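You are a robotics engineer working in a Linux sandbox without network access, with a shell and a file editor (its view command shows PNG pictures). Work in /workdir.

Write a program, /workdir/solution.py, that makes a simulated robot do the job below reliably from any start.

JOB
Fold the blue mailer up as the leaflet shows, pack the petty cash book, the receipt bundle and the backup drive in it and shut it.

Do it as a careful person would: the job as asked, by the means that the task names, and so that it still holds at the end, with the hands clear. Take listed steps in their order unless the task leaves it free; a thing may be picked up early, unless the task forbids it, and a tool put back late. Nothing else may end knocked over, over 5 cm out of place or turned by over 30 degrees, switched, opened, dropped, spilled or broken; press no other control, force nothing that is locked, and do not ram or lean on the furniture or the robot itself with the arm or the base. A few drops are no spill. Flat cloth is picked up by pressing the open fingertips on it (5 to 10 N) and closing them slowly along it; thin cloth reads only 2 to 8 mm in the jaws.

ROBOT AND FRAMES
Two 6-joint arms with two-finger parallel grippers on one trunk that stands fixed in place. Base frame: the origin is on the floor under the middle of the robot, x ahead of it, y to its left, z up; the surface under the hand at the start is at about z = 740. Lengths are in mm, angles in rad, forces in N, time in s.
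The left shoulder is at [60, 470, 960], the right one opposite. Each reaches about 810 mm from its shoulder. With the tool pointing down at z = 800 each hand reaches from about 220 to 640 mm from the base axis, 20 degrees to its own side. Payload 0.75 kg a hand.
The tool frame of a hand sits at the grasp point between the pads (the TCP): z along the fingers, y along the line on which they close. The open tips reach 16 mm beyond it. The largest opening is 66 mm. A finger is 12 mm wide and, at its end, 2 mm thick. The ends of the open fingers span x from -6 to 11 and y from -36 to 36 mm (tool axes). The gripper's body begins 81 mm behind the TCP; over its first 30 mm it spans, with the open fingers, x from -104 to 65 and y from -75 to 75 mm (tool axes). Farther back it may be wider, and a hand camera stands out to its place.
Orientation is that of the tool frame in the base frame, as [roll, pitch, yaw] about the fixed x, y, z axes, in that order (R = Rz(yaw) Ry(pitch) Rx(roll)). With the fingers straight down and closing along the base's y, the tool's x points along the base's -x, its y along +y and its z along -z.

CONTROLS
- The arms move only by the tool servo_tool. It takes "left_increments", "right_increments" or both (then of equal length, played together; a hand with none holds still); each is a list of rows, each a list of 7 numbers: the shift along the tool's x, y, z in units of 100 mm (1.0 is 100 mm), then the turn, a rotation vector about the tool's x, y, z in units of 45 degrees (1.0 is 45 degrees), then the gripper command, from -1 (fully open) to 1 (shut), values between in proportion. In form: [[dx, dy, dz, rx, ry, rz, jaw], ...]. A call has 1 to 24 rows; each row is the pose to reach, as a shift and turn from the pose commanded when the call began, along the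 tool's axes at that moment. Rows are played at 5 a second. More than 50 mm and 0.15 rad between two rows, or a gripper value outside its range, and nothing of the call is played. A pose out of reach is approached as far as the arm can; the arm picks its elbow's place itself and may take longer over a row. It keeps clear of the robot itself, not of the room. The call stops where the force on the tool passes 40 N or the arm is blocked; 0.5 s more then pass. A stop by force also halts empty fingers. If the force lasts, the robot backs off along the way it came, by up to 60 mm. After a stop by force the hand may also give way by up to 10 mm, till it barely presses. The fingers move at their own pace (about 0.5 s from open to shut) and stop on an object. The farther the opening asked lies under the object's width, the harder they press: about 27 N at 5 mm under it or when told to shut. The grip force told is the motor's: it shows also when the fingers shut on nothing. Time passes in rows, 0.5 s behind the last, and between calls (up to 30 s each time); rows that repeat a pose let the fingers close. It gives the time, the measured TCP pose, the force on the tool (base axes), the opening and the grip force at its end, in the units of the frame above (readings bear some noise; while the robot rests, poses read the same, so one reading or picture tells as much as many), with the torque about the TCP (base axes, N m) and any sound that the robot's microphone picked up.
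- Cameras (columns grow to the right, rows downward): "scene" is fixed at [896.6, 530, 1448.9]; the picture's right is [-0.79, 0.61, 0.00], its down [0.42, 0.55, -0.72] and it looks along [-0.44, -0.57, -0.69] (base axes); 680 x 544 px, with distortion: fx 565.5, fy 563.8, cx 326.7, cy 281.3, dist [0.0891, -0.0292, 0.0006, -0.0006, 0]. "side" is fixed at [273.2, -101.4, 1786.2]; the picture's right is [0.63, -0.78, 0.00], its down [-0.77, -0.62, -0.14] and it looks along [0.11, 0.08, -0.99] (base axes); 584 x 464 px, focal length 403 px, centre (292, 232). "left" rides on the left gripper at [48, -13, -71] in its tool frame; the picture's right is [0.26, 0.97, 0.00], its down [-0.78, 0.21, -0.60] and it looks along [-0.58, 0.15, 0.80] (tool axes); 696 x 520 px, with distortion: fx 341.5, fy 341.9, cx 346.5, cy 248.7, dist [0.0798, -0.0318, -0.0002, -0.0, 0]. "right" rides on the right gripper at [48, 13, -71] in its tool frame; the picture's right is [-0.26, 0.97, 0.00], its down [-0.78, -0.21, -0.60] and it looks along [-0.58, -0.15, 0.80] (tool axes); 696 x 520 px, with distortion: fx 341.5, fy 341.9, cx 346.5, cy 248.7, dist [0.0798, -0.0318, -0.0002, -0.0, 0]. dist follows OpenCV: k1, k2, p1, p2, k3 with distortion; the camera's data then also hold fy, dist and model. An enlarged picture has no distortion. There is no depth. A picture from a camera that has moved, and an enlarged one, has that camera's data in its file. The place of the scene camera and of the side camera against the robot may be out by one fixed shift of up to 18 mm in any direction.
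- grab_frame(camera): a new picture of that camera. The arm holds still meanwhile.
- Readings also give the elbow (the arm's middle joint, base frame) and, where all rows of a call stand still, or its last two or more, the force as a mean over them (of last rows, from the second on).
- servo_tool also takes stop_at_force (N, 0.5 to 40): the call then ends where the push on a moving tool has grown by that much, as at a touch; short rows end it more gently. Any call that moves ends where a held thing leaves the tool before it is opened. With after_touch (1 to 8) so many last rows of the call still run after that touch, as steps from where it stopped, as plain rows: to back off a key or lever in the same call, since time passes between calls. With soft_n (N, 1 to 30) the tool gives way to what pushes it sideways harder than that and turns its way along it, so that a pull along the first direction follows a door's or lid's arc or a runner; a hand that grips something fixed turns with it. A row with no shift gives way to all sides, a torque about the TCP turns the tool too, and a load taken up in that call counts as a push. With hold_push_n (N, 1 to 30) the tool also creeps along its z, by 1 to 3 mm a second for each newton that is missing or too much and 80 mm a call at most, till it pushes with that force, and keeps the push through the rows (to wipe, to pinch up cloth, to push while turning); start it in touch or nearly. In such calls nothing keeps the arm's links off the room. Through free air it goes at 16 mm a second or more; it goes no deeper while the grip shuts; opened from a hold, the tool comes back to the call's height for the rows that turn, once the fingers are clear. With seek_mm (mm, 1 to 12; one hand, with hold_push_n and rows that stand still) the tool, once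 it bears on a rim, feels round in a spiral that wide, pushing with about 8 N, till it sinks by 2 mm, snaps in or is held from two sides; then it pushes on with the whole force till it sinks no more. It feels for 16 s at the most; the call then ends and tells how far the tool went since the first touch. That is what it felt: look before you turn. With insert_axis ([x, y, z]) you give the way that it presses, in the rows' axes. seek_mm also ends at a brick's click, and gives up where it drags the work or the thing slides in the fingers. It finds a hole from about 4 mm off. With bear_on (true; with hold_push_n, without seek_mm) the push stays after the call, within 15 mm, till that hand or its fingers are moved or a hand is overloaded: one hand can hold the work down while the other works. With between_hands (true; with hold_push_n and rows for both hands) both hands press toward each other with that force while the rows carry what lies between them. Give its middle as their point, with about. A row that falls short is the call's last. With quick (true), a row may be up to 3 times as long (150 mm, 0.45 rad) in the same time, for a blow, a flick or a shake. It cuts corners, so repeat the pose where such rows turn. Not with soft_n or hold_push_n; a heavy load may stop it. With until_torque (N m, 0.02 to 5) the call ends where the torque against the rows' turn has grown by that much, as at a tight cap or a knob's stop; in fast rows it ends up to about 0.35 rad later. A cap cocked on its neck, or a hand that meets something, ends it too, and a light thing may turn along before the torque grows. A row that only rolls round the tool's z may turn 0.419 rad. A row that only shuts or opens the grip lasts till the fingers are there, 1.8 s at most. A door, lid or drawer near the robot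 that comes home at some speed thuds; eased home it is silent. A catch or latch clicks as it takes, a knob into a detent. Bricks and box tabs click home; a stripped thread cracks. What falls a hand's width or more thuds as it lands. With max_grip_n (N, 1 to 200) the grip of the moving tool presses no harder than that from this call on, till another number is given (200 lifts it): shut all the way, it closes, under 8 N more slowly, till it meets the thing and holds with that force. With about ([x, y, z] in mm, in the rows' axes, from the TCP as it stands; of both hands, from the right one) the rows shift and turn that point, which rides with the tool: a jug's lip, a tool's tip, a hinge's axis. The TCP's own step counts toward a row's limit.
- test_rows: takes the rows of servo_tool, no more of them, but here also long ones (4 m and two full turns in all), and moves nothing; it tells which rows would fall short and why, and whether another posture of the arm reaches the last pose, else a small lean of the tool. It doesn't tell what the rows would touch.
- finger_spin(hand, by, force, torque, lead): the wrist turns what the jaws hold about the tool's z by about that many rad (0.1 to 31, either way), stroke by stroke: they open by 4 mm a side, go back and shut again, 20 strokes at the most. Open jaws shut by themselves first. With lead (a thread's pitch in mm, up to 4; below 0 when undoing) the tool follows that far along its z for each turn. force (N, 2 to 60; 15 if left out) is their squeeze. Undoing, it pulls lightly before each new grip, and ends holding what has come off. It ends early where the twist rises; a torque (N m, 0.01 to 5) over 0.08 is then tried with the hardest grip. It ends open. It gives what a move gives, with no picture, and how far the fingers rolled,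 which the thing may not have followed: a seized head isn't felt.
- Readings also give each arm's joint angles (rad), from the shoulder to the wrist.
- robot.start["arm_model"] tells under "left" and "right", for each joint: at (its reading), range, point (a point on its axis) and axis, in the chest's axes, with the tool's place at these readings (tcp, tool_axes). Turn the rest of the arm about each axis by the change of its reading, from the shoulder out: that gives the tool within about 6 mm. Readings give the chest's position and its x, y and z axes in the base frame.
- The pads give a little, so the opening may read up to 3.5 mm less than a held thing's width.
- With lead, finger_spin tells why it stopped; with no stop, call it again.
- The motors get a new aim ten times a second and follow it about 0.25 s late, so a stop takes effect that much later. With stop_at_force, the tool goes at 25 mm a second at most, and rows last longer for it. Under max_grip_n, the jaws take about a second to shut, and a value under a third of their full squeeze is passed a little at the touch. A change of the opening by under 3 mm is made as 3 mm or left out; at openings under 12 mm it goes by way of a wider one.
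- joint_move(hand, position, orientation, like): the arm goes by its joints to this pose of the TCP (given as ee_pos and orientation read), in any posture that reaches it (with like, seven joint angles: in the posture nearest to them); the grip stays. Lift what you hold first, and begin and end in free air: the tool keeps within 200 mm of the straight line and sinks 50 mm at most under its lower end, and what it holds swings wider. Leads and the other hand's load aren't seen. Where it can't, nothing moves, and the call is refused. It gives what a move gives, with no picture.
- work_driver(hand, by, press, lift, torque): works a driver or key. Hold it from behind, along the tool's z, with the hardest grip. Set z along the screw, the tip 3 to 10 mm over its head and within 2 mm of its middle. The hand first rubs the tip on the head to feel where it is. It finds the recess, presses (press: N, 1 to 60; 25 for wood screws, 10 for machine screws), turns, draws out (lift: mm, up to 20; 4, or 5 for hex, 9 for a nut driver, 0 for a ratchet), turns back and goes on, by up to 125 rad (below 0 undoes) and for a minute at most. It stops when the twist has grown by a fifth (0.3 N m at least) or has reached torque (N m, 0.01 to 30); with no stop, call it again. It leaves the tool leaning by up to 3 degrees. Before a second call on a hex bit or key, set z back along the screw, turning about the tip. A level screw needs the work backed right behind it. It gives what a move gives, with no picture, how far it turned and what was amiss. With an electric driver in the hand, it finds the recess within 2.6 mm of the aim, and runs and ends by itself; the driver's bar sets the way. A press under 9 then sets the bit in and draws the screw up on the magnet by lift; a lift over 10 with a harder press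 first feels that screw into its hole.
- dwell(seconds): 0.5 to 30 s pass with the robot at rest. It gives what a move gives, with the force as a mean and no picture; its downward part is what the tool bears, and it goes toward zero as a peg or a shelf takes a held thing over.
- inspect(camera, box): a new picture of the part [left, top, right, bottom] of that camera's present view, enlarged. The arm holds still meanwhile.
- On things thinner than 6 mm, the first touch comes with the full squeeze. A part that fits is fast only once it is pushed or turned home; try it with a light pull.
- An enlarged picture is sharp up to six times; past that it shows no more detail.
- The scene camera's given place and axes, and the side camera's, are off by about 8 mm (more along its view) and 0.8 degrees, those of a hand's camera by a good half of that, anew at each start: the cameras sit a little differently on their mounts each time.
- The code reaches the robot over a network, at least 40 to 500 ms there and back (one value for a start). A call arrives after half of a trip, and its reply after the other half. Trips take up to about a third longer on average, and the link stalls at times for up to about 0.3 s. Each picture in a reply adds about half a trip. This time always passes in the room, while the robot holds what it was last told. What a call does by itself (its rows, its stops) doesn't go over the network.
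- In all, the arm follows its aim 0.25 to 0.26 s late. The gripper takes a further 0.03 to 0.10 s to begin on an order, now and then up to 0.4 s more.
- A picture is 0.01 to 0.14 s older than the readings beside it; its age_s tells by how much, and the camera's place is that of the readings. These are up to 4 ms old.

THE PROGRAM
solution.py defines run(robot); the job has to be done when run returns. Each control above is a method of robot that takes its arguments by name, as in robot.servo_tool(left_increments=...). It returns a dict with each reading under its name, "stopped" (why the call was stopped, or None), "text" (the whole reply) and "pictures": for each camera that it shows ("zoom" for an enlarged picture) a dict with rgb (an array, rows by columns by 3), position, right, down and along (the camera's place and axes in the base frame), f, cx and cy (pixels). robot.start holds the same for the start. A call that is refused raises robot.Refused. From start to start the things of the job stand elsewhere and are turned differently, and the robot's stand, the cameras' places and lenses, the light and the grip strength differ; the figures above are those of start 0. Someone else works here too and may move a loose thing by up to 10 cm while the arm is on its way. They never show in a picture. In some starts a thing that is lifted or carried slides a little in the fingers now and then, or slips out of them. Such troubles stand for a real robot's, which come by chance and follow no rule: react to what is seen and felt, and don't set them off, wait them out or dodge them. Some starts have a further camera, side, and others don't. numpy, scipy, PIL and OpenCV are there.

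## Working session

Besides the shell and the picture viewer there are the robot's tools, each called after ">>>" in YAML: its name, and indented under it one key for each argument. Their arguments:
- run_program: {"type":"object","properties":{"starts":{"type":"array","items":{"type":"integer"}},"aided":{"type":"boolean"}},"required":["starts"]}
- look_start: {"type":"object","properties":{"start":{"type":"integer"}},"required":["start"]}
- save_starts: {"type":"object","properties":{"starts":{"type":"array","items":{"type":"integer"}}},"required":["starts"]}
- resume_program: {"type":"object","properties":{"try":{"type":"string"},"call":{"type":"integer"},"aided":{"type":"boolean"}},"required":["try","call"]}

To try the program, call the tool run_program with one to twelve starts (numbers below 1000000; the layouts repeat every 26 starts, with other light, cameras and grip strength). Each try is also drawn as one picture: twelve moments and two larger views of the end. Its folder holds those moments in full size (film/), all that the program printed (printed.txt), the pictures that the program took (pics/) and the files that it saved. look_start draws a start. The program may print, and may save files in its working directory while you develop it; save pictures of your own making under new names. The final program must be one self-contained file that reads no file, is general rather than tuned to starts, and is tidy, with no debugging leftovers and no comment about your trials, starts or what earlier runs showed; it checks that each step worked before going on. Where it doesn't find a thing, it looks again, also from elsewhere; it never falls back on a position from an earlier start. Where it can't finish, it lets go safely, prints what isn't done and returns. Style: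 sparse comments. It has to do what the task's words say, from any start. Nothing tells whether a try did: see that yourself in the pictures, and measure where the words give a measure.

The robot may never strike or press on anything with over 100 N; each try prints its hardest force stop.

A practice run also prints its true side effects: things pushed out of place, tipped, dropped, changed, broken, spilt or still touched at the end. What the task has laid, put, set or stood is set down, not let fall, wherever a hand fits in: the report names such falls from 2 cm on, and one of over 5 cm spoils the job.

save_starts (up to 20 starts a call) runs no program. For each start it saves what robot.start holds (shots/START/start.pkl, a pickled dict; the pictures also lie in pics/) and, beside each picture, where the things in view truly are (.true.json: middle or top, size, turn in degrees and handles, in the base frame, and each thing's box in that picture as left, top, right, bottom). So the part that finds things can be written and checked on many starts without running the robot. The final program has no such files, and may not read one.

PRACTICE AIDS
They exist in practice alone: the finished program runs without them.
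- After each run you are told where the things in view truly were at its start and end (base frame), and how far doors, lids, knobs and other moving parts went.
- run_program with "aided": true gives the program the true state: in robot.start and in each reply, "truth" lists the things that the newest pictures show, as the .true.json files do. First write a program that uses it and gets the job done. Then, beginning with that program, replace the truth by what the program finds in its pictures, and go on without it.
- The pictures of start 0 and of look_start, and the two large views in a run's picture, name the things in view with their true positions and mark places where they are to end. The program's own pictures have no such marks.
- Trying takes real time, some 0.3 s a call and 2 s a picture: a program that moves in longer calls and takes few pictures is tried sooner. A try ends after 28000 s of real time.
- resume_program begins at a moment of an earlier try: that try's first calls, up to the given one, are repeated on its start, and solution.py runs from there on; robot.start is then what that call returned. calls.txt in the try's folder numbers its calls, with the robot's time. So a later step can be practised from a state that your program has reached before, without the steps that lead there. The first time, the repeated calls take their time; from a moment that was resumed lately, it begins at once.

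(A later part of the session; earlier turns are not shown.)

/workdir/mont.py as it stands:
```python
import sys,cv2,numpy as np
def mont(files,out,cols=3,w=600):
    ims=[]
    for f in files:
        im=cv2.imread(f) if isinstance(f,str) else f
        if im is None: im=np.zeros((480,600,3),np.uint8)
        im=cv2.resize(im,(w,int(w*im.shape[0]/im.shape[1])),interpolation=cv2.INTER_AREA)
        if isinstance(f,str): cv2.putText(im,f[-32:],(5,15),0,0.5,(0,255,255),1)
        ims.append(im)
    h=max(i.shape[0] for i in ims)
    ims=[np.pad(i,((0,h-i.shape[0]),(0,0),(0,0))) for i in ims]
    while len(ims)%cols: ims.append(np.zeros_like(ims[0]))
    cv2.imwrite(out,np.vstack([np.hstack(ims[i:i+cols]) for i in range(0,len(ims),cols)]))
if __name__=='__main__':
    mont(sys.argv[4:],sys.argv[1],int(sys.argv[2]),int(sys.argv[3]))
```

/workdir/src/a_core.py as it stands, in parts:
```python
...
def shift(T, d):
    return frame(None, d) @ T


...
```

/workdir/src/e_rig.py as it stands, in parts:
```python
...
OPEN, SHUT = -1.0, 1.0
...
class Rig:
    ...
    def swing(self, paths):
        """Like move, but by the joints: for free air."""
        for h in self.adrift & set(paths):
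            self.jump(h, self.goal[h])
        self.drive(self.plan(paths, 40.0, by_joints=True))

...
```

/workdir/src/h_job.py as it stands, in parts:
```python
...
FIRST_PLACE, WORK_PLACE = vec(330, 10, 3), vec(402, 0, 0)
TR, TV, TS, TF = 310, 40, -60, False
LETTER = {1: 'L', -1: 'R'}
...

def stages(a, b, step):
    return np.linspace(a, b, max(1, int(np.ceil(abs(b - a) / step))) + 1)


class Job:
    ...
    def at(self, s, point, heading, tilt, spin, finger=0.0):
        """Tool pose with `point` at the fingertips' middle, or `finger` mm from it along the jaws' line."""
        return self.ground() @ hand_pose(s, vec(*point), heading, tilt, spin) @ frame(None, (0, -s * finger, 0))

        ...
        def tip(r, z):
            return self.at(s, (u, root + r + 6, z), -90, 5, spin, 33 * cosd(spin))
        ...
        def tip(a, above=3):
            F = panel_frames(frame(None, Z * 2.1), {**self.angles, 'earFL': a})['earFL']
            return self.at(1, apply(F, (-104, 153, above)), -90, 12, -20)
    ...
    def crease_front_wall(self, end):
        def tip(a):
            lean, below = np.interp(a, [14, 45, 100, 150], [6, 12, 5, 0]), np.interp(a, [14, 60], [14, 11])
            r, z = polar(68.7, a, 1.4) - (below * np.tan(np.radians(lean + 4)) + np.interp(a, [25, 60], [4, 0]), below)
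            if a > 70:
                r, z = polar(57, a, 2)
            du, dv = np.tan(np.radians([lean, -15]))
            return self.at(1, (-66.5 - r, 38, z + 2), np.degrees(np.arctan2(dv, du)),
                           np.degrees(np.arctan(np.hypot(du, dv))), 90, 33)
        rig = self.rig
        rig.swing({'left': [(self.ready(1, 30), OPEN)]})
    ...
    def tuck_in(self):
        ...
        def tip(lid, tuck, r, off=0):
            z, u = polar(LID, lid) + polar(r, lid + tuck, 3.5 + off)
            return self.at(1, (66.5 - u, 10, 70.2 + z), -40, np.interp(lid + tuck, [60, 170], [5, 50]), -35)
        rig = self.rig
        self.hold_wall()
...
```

```bash
cd /workdir; cat src/c_view.py src/d_err.py src/g_cal.py devjob.py devtail.py e19.py e17.py mk.sh dry.py
```

```text
# ---------------------------------------------------------------- pictures

class View:
    """A picture with its lens; `pose` is the camera's frame (right, down, along) in the base frame."""

    def __init__(self, picture):
        self.rgb = np.asarray(picture['rgb']).astype(np.float32)
        axes = np.array([picture['right'], picture['down'], picture['along']], float).T
        self.pose = frame(Rotation.from_matrix(axes).as_matrix(), picture['position'])
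        self.focal = vec(picture['f'], picture.get('fy') or picture['f'])
        self.centre = vec(picture['cx'], picture['cy']) - 0.5
        self.dist = np.zeros(5) if picture.get('dist') is None else np.array(picture['dist'], float)
        self.size = vec(*self.rgb.shape[1::-1])
        self.blue = self.rgb[..., 2] - self.rgb[..., 0]
        self.hidden = np.zeros(self.rgb.shape[:2], np.float32)

    def project(self, P, pose=None):
        q = apply(inv(self.pose if pose is None else pose), P)
        depth = np.maximum(q[..., 2], 1e-3)
        x, y = np.clip(q[..., 0] / depth, -4, 4), np.clip(q[..., 1] / depth, -4, 4)
        k1, k2, p1, p2, k3 = self.dist
        r2 = np.minimum(x * x + y * y, 2.0)
        d = 1 + r2 * (k1 + r2 * (k2 + r2 * k3))
        return np.stack([x * d + 2 * p1 * x * y + p2 * (r2 + 2 * x * x),
                         y * d + p1 * (r2 + 2 * y * y) + 2 * p2 * x * y], -1) * self.focal + self.centre

    def rays(self, pixels):
        K = np.array([[self.focal[0], 0, self.centre[0]], [0, self.focal[1], self.centre[1]], [0, 0, 1]])
        xy = cv2.undistortPoints(np.asarray(pixels, float).reshape(-1, 1, 2), K, self.dist)[:, 0]
        return np.c_[xy, np.ones(len(xy))] @ self.pose[:3, :3].T

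    def on_plane(self, pixels, z):
        d = self.rays(pixels)
        return self.pose[:3, 3] + d * ((z - self.pose[2, 3]) / d[:, 2:])

    def shows(self, pixels, margin=2):
        return np.all((pixels > margin) & (pixels < self.size - 1 - margin), -1)


def sample(image, pixels):
    m = np.asarray(pixels, np.float32)
    m = m[:, None] if m.ndim == 2 else m
    out = cv2.remap(image, m[..., 0], m[..., 1], cv2.INTER_LINEAR, borderMode=cv2.BORDER_REPLICATE)
    return out[:, 0] if np.ndim(pixels) == 2 else out


def screen_normals(view, P, along, out):
    """Pixels of edge points, and the unit normals of the edges in the picture on the side of `out`."""
    px = view.project(P)
    t = view.project(P + along) - px
    n = np.c_[t[:, 1], -t[:, 0]] / (np.linalg.norm(t, axis=1, keepdims=True) + 1e-9)
    return px, n * np.sign(np.sum(n * (view.project(P + out) - px), 1, keepdims=True) + 1e-12)


def peaks(score, steps):
    """Place of each row's largest value, between the samples."""
    i = np.clip(score.argmax(1), 1, score.shape[1] - 2)
    rows = np.arange(len(score))
    a, b, c = score[rows, i - 1], score[rows, i], score[rows, i + 1]
    return steps[i] + np.clip(0.5 * (a - c) / np.minimum(a - 2 * b + c, -1e-6), -1, 1) * (steps[1] - steps[0]), i


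def rim_edges(view, pose, reach):
    """Finds the flat blank's rim near where `pose` puts it: rim indices, pixels found, their normals."""
    P = apply(pose, RIM + Z * CARD / 2)
    out = RIM_NORMALS @ pose[:3, :3].T
    px, n = screen_normals(view, P, np.cross(Z, out), out)
    steps = np.arange(-reach, reach + 0.1, 0.5)
    line = px[:, None] + n[:, None] * steps[None, :, None]
    drop = sample(view.blue, line - n[:, None]) - sample(view.blue, line + n[:, None])
    offset, i = peaks(drop * (1 - 0.4 * np.abs(steps) / reach), steps)
    found = px + n * offset[:, None]
    near, far = sample(view.rgb, found - 3 * n), sample(view.rgb, found + 5 * n)
    good = (view.shows(found, 6) & (drop[np.arange(len(i)), i] > 14) & (np.abs(offset) < reach - 0.6)
            & (near[:, 2] > 1.35 * near[:, 0] + 10) & (near[:, 2] > 70) & (far[:, 0] > 0.5 * near[:, 2])
            & (far[:, 2] < 1.25 * far[:, 0]) & (sample(view.hidden, found) < 0.1))
    return np.flatnonzero(good), found[good], n[good]


# ---------------------------------------------------------------- the arms' shape and errors

MOUNT = {1: frame(rot(np.radians([-31.17, -23.97, 72.43])), (48.21, -12.69, -70.83)),
         -1: frame(rot(np.radians([-25.70, -33.37, 100.79])), (48.21, 12.69, -70.83))}
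TIP = vec(3.3, 0, 16.3)


def block(xs, ys, zs):
    return np.array([(x, y, z) for x in xs for y in ys for z in zs], float)


FINGER = np.vstack([block((-2, 8.5), (0, 2), (16.3,)), block((-18.5, 16), (2.5, 20), (-20,)),
                    block((-28, 27), (3.5, 22), (-44,)), block((-22, 22), (3.5, 22), (-75,))])
BODY = [block((-22, 28), (-75, 75), (-97, -76)), block((-104, -55), (-23, 23), (-135, -88)),
        block((-55, -20), (-15, 15), (-130, -98)), block((42, 65), (-23, 23), (-92, -70)),
        block((-30, 30), (-30, 30), (-140, -97))]
LIMBS = [(1, block((-25, 75), (-30, 30), (0, 325))), (2, block((-25, 205), (-28, 28), (-25, 25))),
         (3, block((0, 120), (-35, 35), (-25, 25))), (4, block((-20, 70), (-32, 32), (-22, 58)))]


def arm_hulls(s, q, width):
    """Convex pieces that cover an arm: the two fingers, the gripper's body, the links."""
    F = links(s, q)
    fingers = [(FINGER + Y * width / 2) * vec(1, k, 1) for k in (1, -1)]
    return [apply(F[-1], P) for P in fingers + BODY] + [apply(F[i], P) for i, P in LIMBS]


def hide(view, hulls, margin):
    mask = np.zeros(view.hidden.shape, np.uint8)
    for P in hulls:
        P = np.linspace(P[:, None], P[None], 7).reshape(-1, 3)
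        P = P[apply(inv(view.pose), P)[:, 2] > 8]
        if len(P) > 2:
            cv2.fillConvexPoly(mask, cv2.convexHull(view.project(P).astype(np.int32)), 1)
    view.hidden = cv2.dilate(mask, np.ones((2 * margin + 1,) * 2, np.uint8)).astype(np.float32)


def camera_pose(s, q, error):
    """True pose of a hand's camera; `error` holds six joint offsets (degrees) and the mount's nudge."""
    return links(s, q + np.radians(error[:6]))[-1] @ MOUNT[s] @ nudge(error[6:])


def colour_masks(rgb):
    red, blue = rgb[..., 0], rgb[..., 2]
    return (blue > 1.3 * red + 6) & (blue > 65) & (rgb[..., 1] > red), (blue < 1.2 * red) & (red > 80)


def search_blank(views):
    """Rough x, y and yaw of the flat blank, by laying its shape over what the pictures show of the table."""
    cell = 4.0
    xs, ys = np.arange(-150, 950, cell), np.arange(-700, 700, cell)
    grid = np.stack([*np.meshgrid(xs, ys, indexing='ij'), np.full((len(xs), len(ys)), TABLE + CARD)], -1)
    votes = np.zeros(grid.shape[:2], np.float32)
    for view in views:
        px = view.project(grid)
        blue, bare = colour_masks(sample(view.rgb, px))
        votes += (blue * 1.0 - bare) * view.shows(px) * (sample(view.hidden, px) < 0.5) * (grid[..., 0] > 195)
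    span = np.arange(-88, 89) * cell
    local = np.stack(np.meshgrid(span, span, indexing='ij'), -1).reshape(-1, 2)
    shape = on_blank(local).reshape(len(span), -1).astype(np.float32)
    best = (-np.inf,)
    for yaw in range(-90, 91, 2):
        turned = cv2.warpAffine(shape, cv2.getRotationMatrix2D((88, 88), yaw, 1), shape.shape)
        score = cv2.matchTemplate(votes, turned, cv2.TM_CCORR)
        i, j = np.unravel_index(score.argmax(), score.shape)
        best = max(best, (score[i, j] / shape.sum(), xs[i + 88], ys[j + 88], yaw))
    return vec(*best[1:]) if best[0] > 0.3 else None


def sight_blank(view, pose, rough):
    """The camera's pose in the blank's frame with the square root of its information, or None."""
    if rough:
        blue, bare = (cv2.GaussianBlur(m * (1 - view.hidden), (0, 0), 3) for m in colour_masks(view.rgb))
        within, beyond = apply(pose, RIM - 6 * RIM_NORMALS), apply(pose, RIM + 6 * RIM_NORMALS)

        def match(T):
            a, b = view.project(within, T), view.project(beyond, T)
            return np.sum(sample(blue, a) * sample(bare, b) * view.shows(a) * view.shows(b))
        swings = np.arange(-rough, rough + 0.1)
        view.pose = max((view.pose @ nudge(vec(0, 0, 0, a, b, c)) for a in swings for b in swings for c in swings[::2]),
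                        key=match)
    for reach in (14, 10, 6, 3, 3):
        index, found, normals = rim_edges(view, pose, reach)
        if len(index) < 50:
            return None
        P, start = apply(pose, RIM[index] + Z * CARD / 2), view.pose
        fit = least_squares(lambda x: np.r_[np.sum((view.project(P, start @ nudge(x)) - found) * normals, 1), 0.02 * x],
                            np.zeros(6), loss='cauchy', f_scale=max(0.5, reach / 5))
        view.pose = start @ nudge(fit.x)
    if np.percentile(np.abs(fit.fun[:-6]), 75) > 0.7:
        return None
    spread = np.linalg.inv(fit.jac.T @ fit.jac) * 0.8 ** 2 + np.diag(vec(0.6, 0.6, 0.6, 0.12, 0.12, 0.12) ** 2)
    return inv(pose) @ view.pose, np.linalg.cholesky(np.linalg.inv(spread)).T


def adjust(sightings, place):
    """Fits the blank's place and both arms' errors to the hand cameras' sightings of the blank."""
    usual = np.tile(vec(1, 1, 1, 2.5, 2.5, 2.5, 5, 5, 5, 0.5, 0.5, 0.5), 2)

    def misfits(x):
        out = []
        for s, q, seen, weight in sightings:
            D = inv(on_table(*x[:3]) @ seen) @ camera_pose(s, q, x[3:15] if s == 1 else x[15:])
            out.append(weight @ np.r_[D[:3, 3], np.degrees(rotvec(D[:3, :3]))])
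        return np.r_[np.ravel(out), x[3:] / usual, (x[:3] - place) / 30]
    x = least_squares(misfits, np.r_[place, np.zeros(24)], loss='soft_l1', f_scale=2.0).x
    return x[:3], {'left': x[3:15], 'right': x[15:]}, np.linalg.norm(misfits(x)[:-27].reshape(-1, 6), axis=1)


# ---------------------------------------------------------------- getting to know the arms

def hand_pose(s, point, heading, tilt, spin):
    """Tool pose with the fingertips' middle at `point`; given for the left hand, mirrored for the right (s = -1)."""
    R = attitude(s * heading, tilt, s * spin)
    return frame(R, vec(1, s, 1) * point - R @ TIP)


def rest_pose(s):
    return hand_pose(s, (340, 390, 980), -90, 10, -60)


# fingertip place (y from the blank's middle), heading, tilt, spin
SURVEY = [((330, 230, 960), -90, 10, -50), ((300, 130, 930), -90, 0, -10), ((290, 40, 860), -70, 25, 10),
          ((330, -30, 850), -90, 35, 55), ((400, 40, 900), -90, 30, -60), ((470, 60, 900), -80, 20, -150),
          ((480, 190, 880), -130, 15, -170), ((400, 260, 840), -90, 15, -110), ((300, 270, 830), -90, 35, -70),
          ((310, 200, 850), 0, 15, -20)]
SURVEY_PAIRS = [(0, 0), (1, 9), (2, 8), (3, 7), (4, 7), (5, 6), (6, 5), (7, 4), (8, 3), (9, 2), (0, 1)]


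def calibrate(rig):
    """Looks at the flat blank from many postures to learn the arms' and cameras' errors; gives the blank's place."""
    views = [rig.view(c, p) for c, p in rig.robot.start['pictures'].items()]
    for h in HANDS:
        rig.jump(h, rest_pose(SIDE[h]))
    place = search_blank(views + [rig.look(c) for c in rig.fixed])
    if place is None:
        raise Failed('the blank was not found')
    sightings, across = [], np.clip(place[1], -50, 50)
    for n, pair in enumerate(SURVEY_PAIRS):
        rig.swing({h: [hand_pose(SIDE[h], SURVEY[i][0] + Y * SIDE[h] * across, *SURVEY[i][1:])]
                   for h, i in zip(HANDS, pair)})
        for h in HANDS:
            view = rig.look(h)
            seen = sight_blank(view, on_table(*place), 8 if n < 3 else 2)
            if seen:
                sightings.append((SIDE[h], view.motors, *seen))
        if sightings:
            place, rig.error, misfit = adjust(sightings, place)
    print('CAL', len(sightings), misfit.round(1).max())
    rig.swing({h: [rest_pose(SIDE[h])] for h in HANDS})
    for c in rig.fixed:
        view = rig.look(c)
        if sight_blank(view, on_table(*place), 3):
            rig.fixed[c] = view
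    return place


import json, traceback, time
LOCALS=json.load(open('/workdir/locals.json'))
class DevJob(Job):
    variant=0; gauge=np.zeros(3); age=0
    def fresh(s,since):
        return {k:t for k,t in s.rig.robot.truth.items() if t['n']>=since}
    def true_state(s,since):
        spy=s.rig.robot; tr=s.fresh(since); ang=dict(s.angles); ang.update({spy.NAMES[k]:t['now'] for k,t in tr.items() if 'now' in t})
        b=spy.truth['blue mailer']; p0=vec(*b['centre'][:2],wrap(b['yaw']+90)); A,B=[np.zeros(2)],[p0[:2]]
        F=panel_frames(np.eye(4),ang)
        for k,t in tr.items():
            if k in spy.NAMES and PANELS[spy.NAMES[k]][0]=='floor': A.append(apply(F[spy.NAMES[k]],(*LOCALS[k+':pivot'],0))[:2]); B.append(t['pivot'][:2])
            elif k in spy.NAMES and abs(ang[spy.NAMES[k]])<3 and abs(ang[PANELS[spy.NAMES[k]][0]])<3 and k[-4:] in('wall',' top'): A.append(apply(F[spy.NAMES[k]],(*LOCALS[k+':centre'],0))[:2]); B.append(t['centre'][:2])
        A,B=np.array(A),np.array(B,float)
        x=least_squares(lambda x:np.r_[(A@turn(Z,x[2])[:2,:2].T+x[:2]-B).ravel(),x[2]-p0[2]],p0).x
        return x,ang,[spy.NAMES[k] for k in tr if k in spy.NAMES]
    def say(s,tag,place,ang,hands=(),known=None):
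        rig=s.rig; b=rig.robot.truth['blue mailer']
        o=f"{rig.now['time']:.0f} {tag} [{place[0]:.0f} {place[1]:.0f} {place[2]:.1f}]"+(f" TILT{b['tilt']}" if b.get('tilt') else '')+' '
        last=s.__dict__.setdefault('said',dict.fromkeys(CREASES,0))
        o+=' '.join(f'{k}={v:.0f}' for k,v in ang.items() if abs(v-last[k])>2.5 and k in known); last.update({k:v for k,v in ang.items() if abs(v-last[k])>2.5 and k in known})
        for h in hands: o+=f" |{h[0]} p{apply(inv(s.ground()),rig.tip(h)).round().astype(int)} m{rig.miss(h).round().astype(int)} F{rig.force(h).round().astype(int)} w{rig.width(h):.0f}"
        spy=rig.robot
        for l in spy.log[s.__dict__.get('heard',0) if s.__dict__.get('heard',0)<=len(spy.log) else 0:]:
            for t in l[2]['text'].split('\n'):
                if any(w in t.lower() for w in('sound','click','thud','heard','microph')) and len(t)<200: o+=' ~'+t
        s.heard=len(spy.log)
        s.log(o)
    def log(s,o):
        with open('trace.txt','a') as f: print(o,file=f)
    def snap(s,tag,hands,kind,views):
        rig=s.rig; spy=rig.robot; n=len(spy.log); spy.tag=tag; views(); spy.tag=''
        place,ang,known=s.true_state(n+spy.base)
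        spy.obs.append(dict(kind=kind,tag=tag,calls=(n,len(spy.log)),place=place,angles=ang,known=known,gauge=s.gauge,believed=(s.place.copy(),dict(s.angles)),holder=s.holder,
            error=dict(rig.error),fixed={c:v.pose for c,v in rig.fixed.items()},goal=dict(rig.goal),truth=s.fresh(n+spy.base),items=dict(s.items)))
        s.say(tag,place,ang,hands,known); return place,ang
    def observe(s,tag,*hands):
        place,s.angles=s.snap(tag,(),'observe',s.views); s.place=place+s.gauge
    def note(s,tag,*hands):
        s.snap('  '+tag,hands,'note',s.views)
    def find_items(s,*hands):
        rig=s.rig
        s.snap('items',(),'items',lambda:[rig.look(c) for c in [*rig.fixed,*HANDS]])
        for k in PARKING:
            t=rig.robot.truth[k]; s.items[k]=vec(*t['centre'][:2],t['yaw']+90)+s.gauge
        s.log('    '+' '.join(f"{k[0]}{rig.robot.truth[k]['centre']} {rig.robot.truth[k]['yaw']+90:.0f} t{rig.robot.truth[k]['tilt']}" for k in PARKING))
    def mark(s,name):
        spy=s.rig.robot; n=len(spy.log)-1+spy.base
        d={k:v for k,v in s.rig.__dict__.items() if k not in('robot','now','fixed')}
        fx={c:{k:(a if k not in('rgb','blue','hidden') else None) for k,a in v.__dict__.items()} for c,v in s.rig.fixed.items()}
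        pickle.dump((n,d,fx,{k:v for k,v in s.__dict__.items() if k!='rig'},spy.truth),open(f'ck_{name}.pkl','wb')); s.log(f'MARK {name} call {n}')
    @classmethod
    def resume(cls,spy,path):
        n,d,fx,j,tr=pickle.load(open('/workdir/runs/'+path,'rb')); spy.base=n; spy.truth={**tr,**spy.truth}
        rig=Rig.__new__(Rig); rig.adrift=set(); rig.__dict__.update(d); rig.robot=spy; rig.now=spy.start if 'left_ee_pos' in spy.start else spy.dwell(seconds=0.5); rig.fixed={}
        for c,v in fx.items(): rig.fixed[c]=View.__new__(View); rig.fixed[c].__dict__.update(v)
        job=cls.__new__(cls); job.__dict__.update(j); job.heard=0; job.rig=rig; return job
    def begin(s):
        s.place=calibrate(s.rig); s.observe('cal'); cal=s.rig.robot.obs[-1]['believed'][0]; s.gauge=cal-s.place; s.place=cal; s.log(f'gauge {s.gauge} variant {s.variant}'); s.mark('cal')
    def play(s,first=None,last=None,fatal=('clear','walls')):
        on=first is None
        for name,step in s.steps():
            on=on or name==first
            if not on: continue
            s.log('== '+name)
            try: step()
            except Exception as e:
                tb=[f'{f.name}:{f.lineno}' for f in traceback.extract_tb(e.__traceback__)][1:]
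                o=f"FAIL {name} t={s.rig.now['time']:.0f} {type(e).__name__} {str(e)[:200]} {' '.join(tb[-5:])}"; s.log(o); print(o)
                s.note('failed',*HANDS)
                if fatal is True or name in fatal: return
                s.recover()
            s.mark(name)
            if name==last: break
        print('END',s.rig.now['time'],{k:round(v) for k,v in s.angles.items()})
    def recover(s):
        rig=s.rig
        for h in HANDS:
            rig.sync(h)
            try: rig.grip(h,OPEN); rig.go(h,shift(rig.goal[h],Z*80))
            except Failed as e: s.log(f'recover {e}')
        s.holder=None
        for h in HANDS: rig.jump(h,s.ready(SIDE[h]))
        s.observe('recovered')


import pickle
class Spy:
    def __init__(s,robot):
        s.r=robot; s.start=robot.start; s.Refused=robot.Refused; s.log=[]; s.truth={}; s.tag=''
        s.note('start',{},robot.start)
    def note(s,name,k,r):
        for t in r.get('truth') or []: s.truth[t['name'].replace('blue mailer ','')]={**t,'n':len(s.log)+s.base}
        d={a:b for a,b in r.items() if a!='pictures'}
        P={c:{a:(b if a!='rgb' else cv2.imencode('.jpg',np.ascontiguousarray(b),[cv2.IMWRITE_JPEG_QUALITY,98,cv2.IMWRITE_JPEG_SAMPLING_FACTOR,cv2.IMWRITE_JPEG_SAMPLING_FACTOR_444])[1]) for a,b in p.items()} for c,p in r.get('pictures',{}).items()}
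        s.log.append((name,k,d,P,s.tag))
    def __getattr__(s,name):
        def f(**k):
            r=getattr(s.r,name)(**k); s.note(name,k,r); return r
        return f
    def mark(s,name,rig,**extra):
        """checkpoint for resume_program"""
        d={k:v for k,v in rig.__dict__.items() if k not in('robot','now')}
        n=len(s.log)-1+s.base
        pickle.dump((n,d,extra,s.truth),open(f'ck_{name}.pkl','wb')); print('MARK',name,'call',n)
    base=0
    NAMES={'front wall':'front','back wall':'back','lid':'lid','tuck flap':'tuck',**{f'{a} {b}':c+a[0].upper() for a in('left','right') for b,c in(('back ear','earB'),('front ear','earF'),('lid wing','wing'),('outer wall','outer'),('wall top','top'),('inner wall','inner'))}}
    def angles(s):
        return {s.NAMES[t['name'][12:]]:t['now'] for t in s.log[-1][2].get('truth',[]) if 'now' in t}
    def tell(s,tag,rig=None,*hands):
        b=s.truth.get('blue mailer',{})
        o=f"{tag} box{b.get('centre')} {b.get('yaw',0)+90} t{b.get('tilt')} "+' '.join(f'{k}={v:.0f}' for k,v in sorted(s.angles().items()) if abs(v)>0.9)
        for h in hands: o+=f" |{h[0]} miss{rig.miss(h)} F{rig.force(h).round().astype(int)} w{rig.width(h):.0f}"
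        print(o)
    def restore(s,path):
        n,d,extra,tr=pickle.load(open('/workdir/runs/'+path,'rb')); s.base=n; s.truth={**tr,**s.truth}
        rig=Rig.__new__(Rig); rig.__dict__.update(d); rig.robot=s; rig.now=s.start if 'left_ee_pos' in s.start else s.dwell(seconds=0.5)
        if 'lean' not in d: rig.lean={h:np.zeros(6) for h in HANDS}; rig.bias={h:np.zeros(6) for h in HANDS}
        if 'load' not in d: rig.load={h:np.zeros(3) for h in HANDS}
        return rig,extra
    def save(s): pickle.dump(s.log,open('log.pkl','wb')); pickle.dump(s.obs,open('obs.pkl','wb'))
    obs=[]
np.set_printoptions(suppress=True,linewidth=200,precision=1)
def run(robot):
    spy=Spy(robot)
    try: experiment(spy)
    except Exception:
        import traceback; print(traceback.format_exc()[-900:])
    finally: spy.save()
def experiment(robot):
    job=DevJob.resume(robot,'045_start2/ck_wings.pkl'); job.play(first='lid',fatal=True)
    job.rig.wait(10); job.observe('later')
def experiment(robot):
    job=DevJob(robot); job.variant=int(robot.start['left_ee_pos'][0]*10)%4
    job.begin(); job.play(fatal=('clear','walls','earsL','earsR','rollR','rollL','wings0','lid','tuck'))
#!/bin/bash
cat src/[a-y]_*.py "$@" devtail.py > solution.py; python3 -m py_compile solution.py
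import os; os.environ['OPENBLAS_NUM_THREADS']='1'
from dev import *
from scipy.spatial import ConvexHull
import inspect as insp
NAMES=['fA','fB','rail','d405','bridge','cam','neck','upper','fore','fore2','wrist']
def plate2(o):
    g=np.stack(np.meshgrid(np.arange(o[:,0].min(),o[:,0].max(),12),np.arange(o[:,1].min(),o[:,1].max(),12)),-1).reshape(-1,2)
    g=g[inside(o,g)]; return np.vstack([np.c_[g,np.zeros(len(g))],rim_samples(o,5)[0]])
PL2={n:plate2(p[3]) for n,p in PANELS.items()}
EQ=lambda H: np.unique(ConvexHull(H).equations.round(5),axis=0)
def dense(H): return np.linspace(H[:,None],H[None],5).reshape(-1,3)
def gap(A,B):
    if np.linalg.norm(A.mean(0)-B.mean(0))>260: return 99
    f=lambda A,B:(dense(B)@(e:=EQ(A))[:,:3].T+e[:,3]).max(1).min()
    return min(f(A,B),f(B,A))
class Fake:
    def __init__(s):
        s.cmd={h:rest_pose(SIDE[h]) for h in HANDS}; s.w={h:66. for h in HANDS}; s.t=0; s.n=0; s.job=None; s.q={h:solve_arm(SIDE[h],s.cmd[h]) for h in HANDS}
        s.start={**s.reply(),'pictures':{}}; s.on=True
    def reply(s):
        r={'stopped':None,'text':'','time':s.t}
        for h in HANDS:
            T=s.cmd[h]; r.update({h+'_ee_pos':T[:3,3],h+'_orientation':Rotation.from_matrix(T[:3,:3]).as_euler('xyz'),h+'_joint angles':np.insert(s.q[h]*joint_signs(SIDE[h]),2,0),h+'_force':[0,0,0],h+'_gripper_width':max(s.w[h],1.8)})
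        return r
    def dwell(s,seconds): s.t+=seconds+0.6; s.n+=1; return s.reply()
    def joint_move(s,hand,position,orientation,like):
        s.cmd[hand]=frame(Rotation.from_euler('xyz',orientation).as_matrix(),position); s.q[hand]=solve_arm(SIDE[hand],s.cmd[hand]); s.t+=2.5; return s.reply()
    def servo_tool(s,**k):
        T0=dict(s.cmd); hs=[h for h in HANDS if h+'_increments' in k]; n=len(k[hs[0]+'_increments']); s.t+=0.75+0.2*n; s.n+=1; worst={}
        def rec(key,d,lim):
            if d<lim: worst[key]=min(worst.get(key,99),round(d))
        j=s.job
        if s.on and j.place is not None:
            F=panel_frames(on_table(*j.place),j.angles); P=[(m,apply(F[m],PL2[m])) for m in PANELS]; allP=np.vstack([p for m,p in P]); lab=sum([[m]*len(p) for m,p in P],[])
        for i in range(n):
            for h in hs:
                r=np.array(k[h+'_increments'][i]); s.cmd[h]=T0[h]@frame(rot(r[3:6]*np.pi/4),r[:3]*100); s.w[h]=33*(1-r[6]); s.q[h]=solve_arm(SIDE[h],s.cmd[h],s.q[h])
            if not s.on or (n-1-i)%2: continue
            HH={h:arm_hulls(SIDE[h],s.q[h],s.w[h]) for h in HANDS}
            for h in hs:
                q=s.q[h]; m=np.degrees(np.minimum(q-Q_LOW,Q_HIGH-q)); rec(f'{h[0]}.j{m.argmin()}',m.min(),9); rec(h[0]+'.sing',np.degrees(q[4]),14)
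                for nm,H in zip(NAMES,HH[h]):
                    if nm=='upper': continue
                    lo=H[H[:,2]<885]
                    if len(lo): rec(f'{h[0]}.{nm}-BEAM',lo[:,0].min()-195,3)
                    if nm not in('fA','fB'): rec(f'{h[0]}.{nm}-TABLE',H[:,2].min()-TABLE,14)
                    if j.place is not None and nm!='fore':
                        e=EQ(H); d=(allP@e[:,:3].T+e[:,3]).max(1); a=d.argmin()
                        if nm in('fA','fB'):
                            if 'swing' in [f.function for f in insp.stack(0)[:6]]: rec(f'{h[0]}.f-{lab[a]}',d[a]-1.4,8)
                        else: rec(f'{h[0]}.{nm}-{lab[a]}',d[a]-1.4,8)
            if np.linalg.norm(s.cmd['left'][:3,3]-s.cmd['right'][:3,3])<330:
                for na,A in zip(NAMES,HH['left']):
                    for nb,B in zip(NAMES,HH['right']):
                        if 'upper' not in(na,nb): rec(f'HH {na}-{nb}',gap(A,B),18)
        if worst:
            st=[f'{f.function}:{f.lineno}' for f in insp.stack(0) if f.filename.endswith(('h_job.py','g_cal.py'))]
            print(f'{s.t:.0f}',' '.join(st[:2]),worst)
        return s.reply()
import builtins
import dev
dev.slack=lambda s,q:(np.zeros(6),np.zeros(6))
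dev.STIFFNESS=STIFFNESS*1e6
class Dry(Job):
    variant=1
    n=0
    def observe(s,tag,*a):
        if tag=='shift' and getattr(s,'dragged',0): s.place=s.dragged_to; s.dragged=0
        if tag=='pry':
            fr=insp.stack(0)[1].frame.f_locals
            if fr['attempt']:
                for f in fr['flaps']: s.angles[f]=0 if f[:3]=='out' else 15 if f[:3] in('top','inn','win') else 26
    def drag(s,paths,force,step):
        loc=insp.stack(0)[1].frame.f_locals; Job.drag(s,paths,force,step)
        if 'target' in loc: s.place=loc['target']
        else:
            for n in loc['names']: s.items[n]=vec(*PARKING[n],s.items[n][2])
    def find_items(s,*a): pass
    def note(s,*a): pass
    def mark(s,*a): pass
if __name__=='__main__':
    n=int(sys.argv[1]); o={}
    for f in glob.glob(f'shots/{n}/pics/*.true.json'):
        for t in json.load(open(f))['things']: o[t['name']]=t
    f=Fake(); j=f.job=Dry(f); b=o['blue mailer']; j.place=vec(*b['centre'][:2],b['yaw']+90)
    j.items={k:vec(*o[k]['centre'][:2],o[k]['yaw']+90) for k in PARKING}
    want=sys.argv[2:]
    if 'cal' in want:
        for pair in SURVEY_PAIRS: j.rig.swing({h:[hand_pose(SIDE[h],SURVEY[i][0]+Y*SIDE[h]*np.clip(j.place[1],-50,50),*SURVEY[i][1:])] for h,i in zip(HANDS,pair)}); print(pair)
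        j.rig.swing({h:[rest_pose(SIDE[h])] for h in HANDS}); want.remove('cal')
        if not want: sys.exit()
    for name,step in j.steps():
        f.on=not want or name in want
        if f.on: print('==',name,round(f.t),f.n)
        step()
        if want and name==want[-1]: break
    print('time',f.t,f.n)
```

```bash
cd /workdir; sed -i 's/TR, TV, TS, TF = 310, 40, -60, False/TR, TV, TS, TF = 310, 25, -60, False/' src/h_job.py; time python3 dry.py 2 lid tuck press; cat dev.py | head -60; cat ob.py
```

```text
== lid 712 286
== tuck 740 298
import glob,json,pickle,os,sys
import numpy as np
for f in sorted(glob.glob('/workdir/src/[a-y]_*.py')): exec(compile(open(f).read(),f,'exec'))
np.set_printoptions(suppress=True,linewidth=200,precision=2)
from mont import mont
POSES={int(k):v for k,v in json.load(open('/workdir/poses.json')).items()}
def pic(f):
    c=json.load(open(f.replace('.png','.json'))); c['rgb']=cv2.imread(f)[...,::-1]; return c
def rundir(n): return glob.glob(f'/workdir/runs/{int(n):03d}_*')[0] if str(n).isdigit() else glob.glob(f'/workdir/runs/*{n}')[0]
def bgr(v): return np.ascontiguousarray(v.rgb[...,::-1].astype(np.uint8))
def drawbox(im,v,pose,ang,sc=1,col=(0,255,255)):
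    F=panel_frames(pose,ang)
    for n,p in PANELS.items():
        o=p[3]; o=np.vstack([np.linspace(a,b,6) for a,b in zip(o,np.roll(o,-1,0))])
        P=apply(F[n],np.c_[o,np.full(len(o),0)])
        if (apply(inv(v.pose),P)[:,2]<10).any(): continue
        px=(v.project(P)+0.5)*sc-0.5
        cv2.polylines(im,[(px*8).astype(np.int32)],True,col,1,cv2.LINE_AA,3)
    return im
def fitcam(v,pose,reaches=(30,20,12,6,3,3)):
    for r in reaches:
        i,f,n=rim_edges(v,pose,r)
        if len(i)<15: return None
        P=apply(pose,RIM[i]+Z*CARD/2); T0=v.pose
        s=least_squares(lambda x:np.r_[np.sum((v.project(P,T0@nudge(x))-f)*n,1),x[:3]*0.02,x[3:]*0.05],np.zeros(6),loss='cauchy',f_scale=max(0.5,r/5))
        v.pose=T0@nudge(s.x)
    return i,s.fun[:-6],s
def loadlog(n):
    L=pickle.load(open(rundir(n)+'/log.pkl','rb'))
    for l in L:
        for p in l[3].values(): p['rgb']=cv2.imdecode(p['rgb'],1)
    return L
def readq(r,h):
    q=np.delete(r[h+'_joint angles'],2)*joint_signs(SIDE[h])
    T=frame(Rotation.from_euler('xyz',r[h+'_orientation']).as_matrix(),r[h+'_ee_pos'])
    e=solve_arm(SIDE[h],T,q)
    return (e if e is not None and np.abs(e-q).max()<0.02 else q),T
from dev import *
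def loadobs(run):
    d=glob.glob(f'/workdir/runs/*{run}')[0]; L=pickle.load(open(d+'/log.pkl','rb')); O=pickle.load(open(d+'/obs.pkl','rb'))
    return L,O
def pics(L,o):
    out=[]
    for l in L[o['calls'][0]:o['calls'][1]]:
        for c,p in l[3].items(): out.append((l[1]['camera'],{**p,'rgb':cv2.imdecode(p['rgb'],1)},l[2]))
    return out
if __name__=='__main__':
    L,O=loadobs(sys.argv[1])
    if len(sys.argv)==2:
        print(' | '.join(f"{i} {o['tag'].strip()}" for i,o in enumerate(O))); sys.exit()
    cams=sys.argv[3].split(',') if len(sys.argv)>3 else ['scene','side','left','right']; rows=[]; w=int(sys.argv[4]) if len(sys.argv)>4 else 480
    for i in sys.argv[2].split(','):
        o=O[int(i)]; r=[]
        for c,p,_ in pics(L,o):
            if c in cams:
                im=cv2.resize(p['rgb'][...,::-1],(w,w*3//4),interpolation=cv2.INTER_AREA); cv2.putText(im,f"{i} {o['tag'].strip()} {c}",(4,16),0,0.5,(0,255,255),1); r.append(im)
        while len(r)<len(cams): r.append(np.zeros_like(r[0]))
        rows.append(np.hstack(r))
    cv2.imwrite('tmp/ob.png',np.vstack(rows))Traceback (most recent call last):
  File "/workdir/dry.py", line 95, in <module>
    step()
    ~~~~^^
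  File "/workdir/src/h_job.py", line 501, in tuck_in
    rig.swing({'left': [(tip(lid, tuck, 38, 50), SHUT)]})
    ~~~~~~~~~^^^^^^^^^^^^^^^^^^^^^^^^^^^^^^^^^^^^^^^^^^^^
  File "/workdir/src/e_rig.py", line 166, in swing
    self.drive(self.plan(paths, 40.0, by_joints=True))
               ~~~~~~~~~^^^^^^^^^^^^^^^^^^^^^^^^^^^^^
  File "/workdir/src/e_rig.py", line 110, in plan
    ends[h] = (T, jaw, self.solve(h, T, None if by_joints else state[h][2]))
                       ~~~~~~~~~~^^^^^^^^^^^^^^^^^^^^^^^^^^^^^^^^^^^^^^^^^^
  File "/workdir/src/e_rig.py", line 128, in solve
    raise Failed(f'the {h} arm cannot reach {np.round(T[:3, 3])}')
dev.Failed: the left arm cannot reach [ 473.    9. 1022.]

real	0m2.798s
user	0m2.683s
sys	0m0.067s
```

```bash
cd /workdir; python3 - <<'E'
import re
p='src/h_job.py'; s=open(p).read()
s=s.replace("""            return self.at(1, (66.5 - u, 10, 70.2 + z), -40, np.interp(lid + tuck, [60, 170], [5, 50]), -35)
""","""            heading = np.interp(lid + tuck, [70, 170], [-90, -40])
            return self.at(1, (66.5 - u, 10, 70.2 + z), heading, 47, heading)
""")
open(p,'w').write(s)
E
python3 dry.py 2 lid tuck press
```

```text
== lid 712 286
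== tuck 740 298
744 tuck_in:502 {'l.f-tuck': -2}
750 tuck_in:504 {'l.sing': 8}
754 tuck_in:506 {'l.sing': -17}
758 tuck_in:509 {'l.sing': -19}
765 tuck_in:512 {'l.sing': -24}
== press 765 305
768 press_lid:521 {'l.sing': -17}
time 788.6000000000012 315
```

```bash
cd /workdir; python3 - <<'E'
import re
p='src/h_job.py'; s=open(p).read()
s=s.replace("""            heading = np.interp(lid + tuck, [70, 170], [-90, -40])
            return self.at(1, (66.5 - u, 10, 70.2 + z), heading, 47, heading)
""","""            du, dv = np.interp(lid + tuck, [100, 170], [-0.05, 0.8]), np.interp(lid + tuck, [56, 110], [-0.8, -0.1])
            return self.at(1, (66.5 - u, 10, 70.2 + z), *leaning(du, dv), -30)
""")
s=s.replace("""            du, dv = np.tan(np.radians([lean, -15]))
            return self.at(1, (-66.5 - r, 38, z + 2), np.degrees(np.arctan2(dv, du)),
                           np.degrees(np.arctan(np.hypot(du, dv))), 90, 33)
""","""            return self.at(1, (-66.5 - r, 38, z + 2), *leaning(*np.tan(np.radians([lean, -15]))), 90, 33)
""")
s=s.replace("""def stages(a""","""def leaning(du, dv):
    \"\"\"Heading and tilt of fingers that go that far along u and v for each mm down.\"\"\"
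    return np.degrees([np.arctan2(dv, du), np.arctan(np.hypot(du, dv))])


def stages(a""")
s=s.replace("""        rig.swing({'left': [(tip(lid, tuck, 38, 50), SHUT)]})
""","""        rig.swing({'left': [(shift(tip(lid, tuck, 38, 50), Y * 130), SHUT), tip(lid, tuck, 38, 50)]})
""")
open(p,'w').write(s)
E
python3 dry.py 2 lid tuck press
```

```text
== lid 712 286
== tuck 740 298
== press 767 305
time 790.2000000000011 315
```

```bash
cd /workdir; ./mk.sh devjob.py e19.py
```

```text
(no output)
```

>>> resume_program:
  try: "045_start2"
  call: 719
  aided: true

```text
start 2: the program ran to its end; ended at 912 s after 72 calls; force stops 0; side effects: none; picture: runs/047_start2/film.png
truly, at the start (base frame, mm): blue mailer middle [264.0, 54.0, 741.0], turned -69.0 degrees; petty cash book middle [600.0, -235.0, 748.0], turned 26.0 degrees; blue mailer inside top [268.0, 55.0, 743.0], turned -69.0 degrees; receipt bundle middle [402.0, -329.0, 748.0], turned -112.0 degrees; backup drive middle [633.0, 212.0, 748.0], turned -52.0 degrees; blue mailer back wall middle [358.0, 91.0, 741.0], turned to -0.0 degrees (shut 90.0, open 0.0); blue mailer left back ear middle [308.0, 216.0, 741.0], turned to 0.0 degrees (shut 90.0, open 0.0); blue mailer lid middle [451.0, 126.0, 741.0], turned to 0.0 degrees (shut 90.0, open 0.0); blue mailer left outer wall middle [212.0, 187.0, 741.0], turned to 0.0 degrees (shut 90.0, open 0.0); blue mailer left lid wing middle [407.0, 242.0, 741.0], turned to 0.0 degrees (shut 90.0, open 0.0); blue mailer right back ear middle [406.0, -36.0, 741.0], turned to 0.0 degrees (shut 90.0, open 0.0); blue mailer left wall top middle [198.0, 223.0, 741.0], turned to 0.0 degrees (shut 90.0, open 0.0); blue mailer right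 lid wing middle [496.0, 12.0, 741.0], turned to 0.0 degrees (shut 90.0, open 0.0); blue mailer front wall middle [170.0, 17.0, 741.0], turned to 0.0 degrees (shut 90.0, open 0.0); blue mailer right outer wall middle [316.0, -79.0, 741.0], turned to 0.0 degrees (shut 90.0, open 0.0); blue mailer right inner wall middle [343.0, -149.0, 741.0], turned to 0.0 degrees (shut 90.0, open 0.0)
truly, at the end (base frame, mm): blue mailer middle [338.0, -73.0, 741.0], turned -68.0 degrees; petty cash book middle [334.0, -90.0, 751.0], turned 22.0 degrees; blue mailer inside top [342.0, -71.0, 743.0], turned -68.0 degrees; receipt bundle middle [314.0, -43.0, 766.0], turned -157.0 degrees; backup drive middle [306.0, -41.0, 781.0], turned 22.0 degrees; blue mailer right lid wing middle [404.0, -149.0, 872.0], turned to 92.7 degrees (shut 90.0, open 0.0); blue mailer right wall top middle [378.0, -170.0, 811.0], turned to 87.9 degrees (shut 90.0, open 0.0); blue mailer right front ear middle [344.0, -184.0, 775.0], turned to 89.6 degrees (shut 90.0, open 0.0); blue mailer right outer wall middle [380.0, -173.0, 776.0], turned to 89.6 degrees (shut 90.0, open 0.0); blue mailer right inner wall middle [377.0, -167.0, 777.0], turned to 91.5 degrees (shut 90.0, open 0.0); blue mailer tuck flap middle [354.0, -66.0, 938.0], turned to 82.1 degrees (shut 90.0, open 0.0); blue mailer lid middle [392.0, -51.0, 875.0], turned to 9.2 degrees (shut 90.0, open 0.0); blue mailer front wall middle [276.0, -98.0, 776.0], turned to 89.5 degrees (shut 90.0, open 0.0); blue mailer left lid wing middle [331.0, 28.0, 872.0], turned to 92.1 degrees (shut 90.0, open 0.0); blue mailer back wall middle [400.0, -47.0, 776.0], turned to 89.2 degrees (shut 90.0, open 0.0); blue mailer left wall top middle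 [298.0, 24.0, 810.0], turned to 90.8 degrees (shut 90.0, open 0.0)
truly, parts that move: blue mailer back wall turns from 90 (shut) to 0 (open) degrees: -0 at the start, -0 to 91.1 on the way, 89.2 at the end; blue mailer left back ear turns from 90 (shut) to 0 (open) degrees: 0 at the start, 0 to 89.6 on the way, 89.6 at the end; blue mailer lid turns from 90 (shut) to 0 (open) degrees: 0 at the start, -1.4 to 39.7 on the way, 9.2 at the end; blue mailer left outer wall turns from 90 (shut) to 0 (open) degrees: 0 at the start, 0 to 89.6 on the way, 89.6 at the end; blue mailer left lid wing turns from 90 (shut) to 0 (open) degrees: 0 at the start, 0 to 92.7 on the way, 92.1 at the end; blue mailer right back ear turns from 90 (shut) to 0 (open) degrees: 0 at the start, 0 to 89.6 on the way, 89.6 at the end; blue mailer left wall top turns from 90 (shut) to 0 (open) degrees: 0 at the start, 0 to 92.1 on the way, 90.8 at the end; blue mailer right lid wing turns from 90 (shut) to 0 (open) degrees: 0 at the start, 0 to 92.7 on the way, 92.7 at the end
END 901.0 {'front': 90, 'back': 89, 'lid': 9, 'tuck': 82, 'earBL': 90, 'earFL': 90, 'wingL': 92, 'outerL': 90, 'topL': 91, 'innerL': 87, 'earBR': 90, 'earFR': 90, 'wingR': 93, 'outerR': 90, 'topR': 88, 'innerR': 92}
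```

```bash
cd /workdir; cat runs/047*/trace.txt; python3 ob.py $(basename runs/047*)
```

```text
== lid
828 held wall [397 5 2.7] 
834   tuck gripped [397 5 2.7]  |l p[ 73  25 244] m[-1  0 -1] F[1 1 6] w2
846   tuck held [397 5 2.5] tuck=98 |l p[ 26  23 196] m[-2 -2  1] F[-3  4  3] w2 |r p[   1 -104   72] m[1 1 1] F[ 0  2 20] w0
MARK lid call 744
== tuck
861   lid down [397 5 2.5] lid=38 tuck=83 |l p[-71   8 143] m[ 1 -2  6] F[ 6 -8  2] w0 |r p[   1 -104   72] m[1 1 1] F[ 1  2 19] w0
867   tuck over [397 5 2.5] tuck=115 |l p[-49   8 115] m[-2 -2  1] F[-1 -3  3] w0 |r p[   1 -104   72] m[1 1 1] F[ 1  2 19] w0
874   tuck in [397 5 2.4] lid=18 tuck=64 |l p[-60  12  77] m[-1  1 -2] F[1 0 2] w0 |r p[   1 -104   72] m[1 1 1] F[ 1  3 20] w0
878 tuck [397 5 2.5] 
MARK tuck call 768
== press
892   pressed [397 5 2.6] lid=13 tuck=143 |l p[-54  19  62] m[ -8   4 -11] F[-1  0  4] w0
901 shut [338 -73 22.1] lid=9 tuck=82 topR=88 innerR=92
MARK press call 786
912 later [338 -73 22.1] 
0 held wall | 1 tuck gripped | 2 tuck held | 3 lid down | 4 tuck over | 5 tuck in | 6 tuck | 7 pressed | 8 shut | 9 later
```

```bash
cd /workdir; python3 ob.py 047_start2 2,3,4,5 scene,side,left,right 440
```

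```text
(no output)
```

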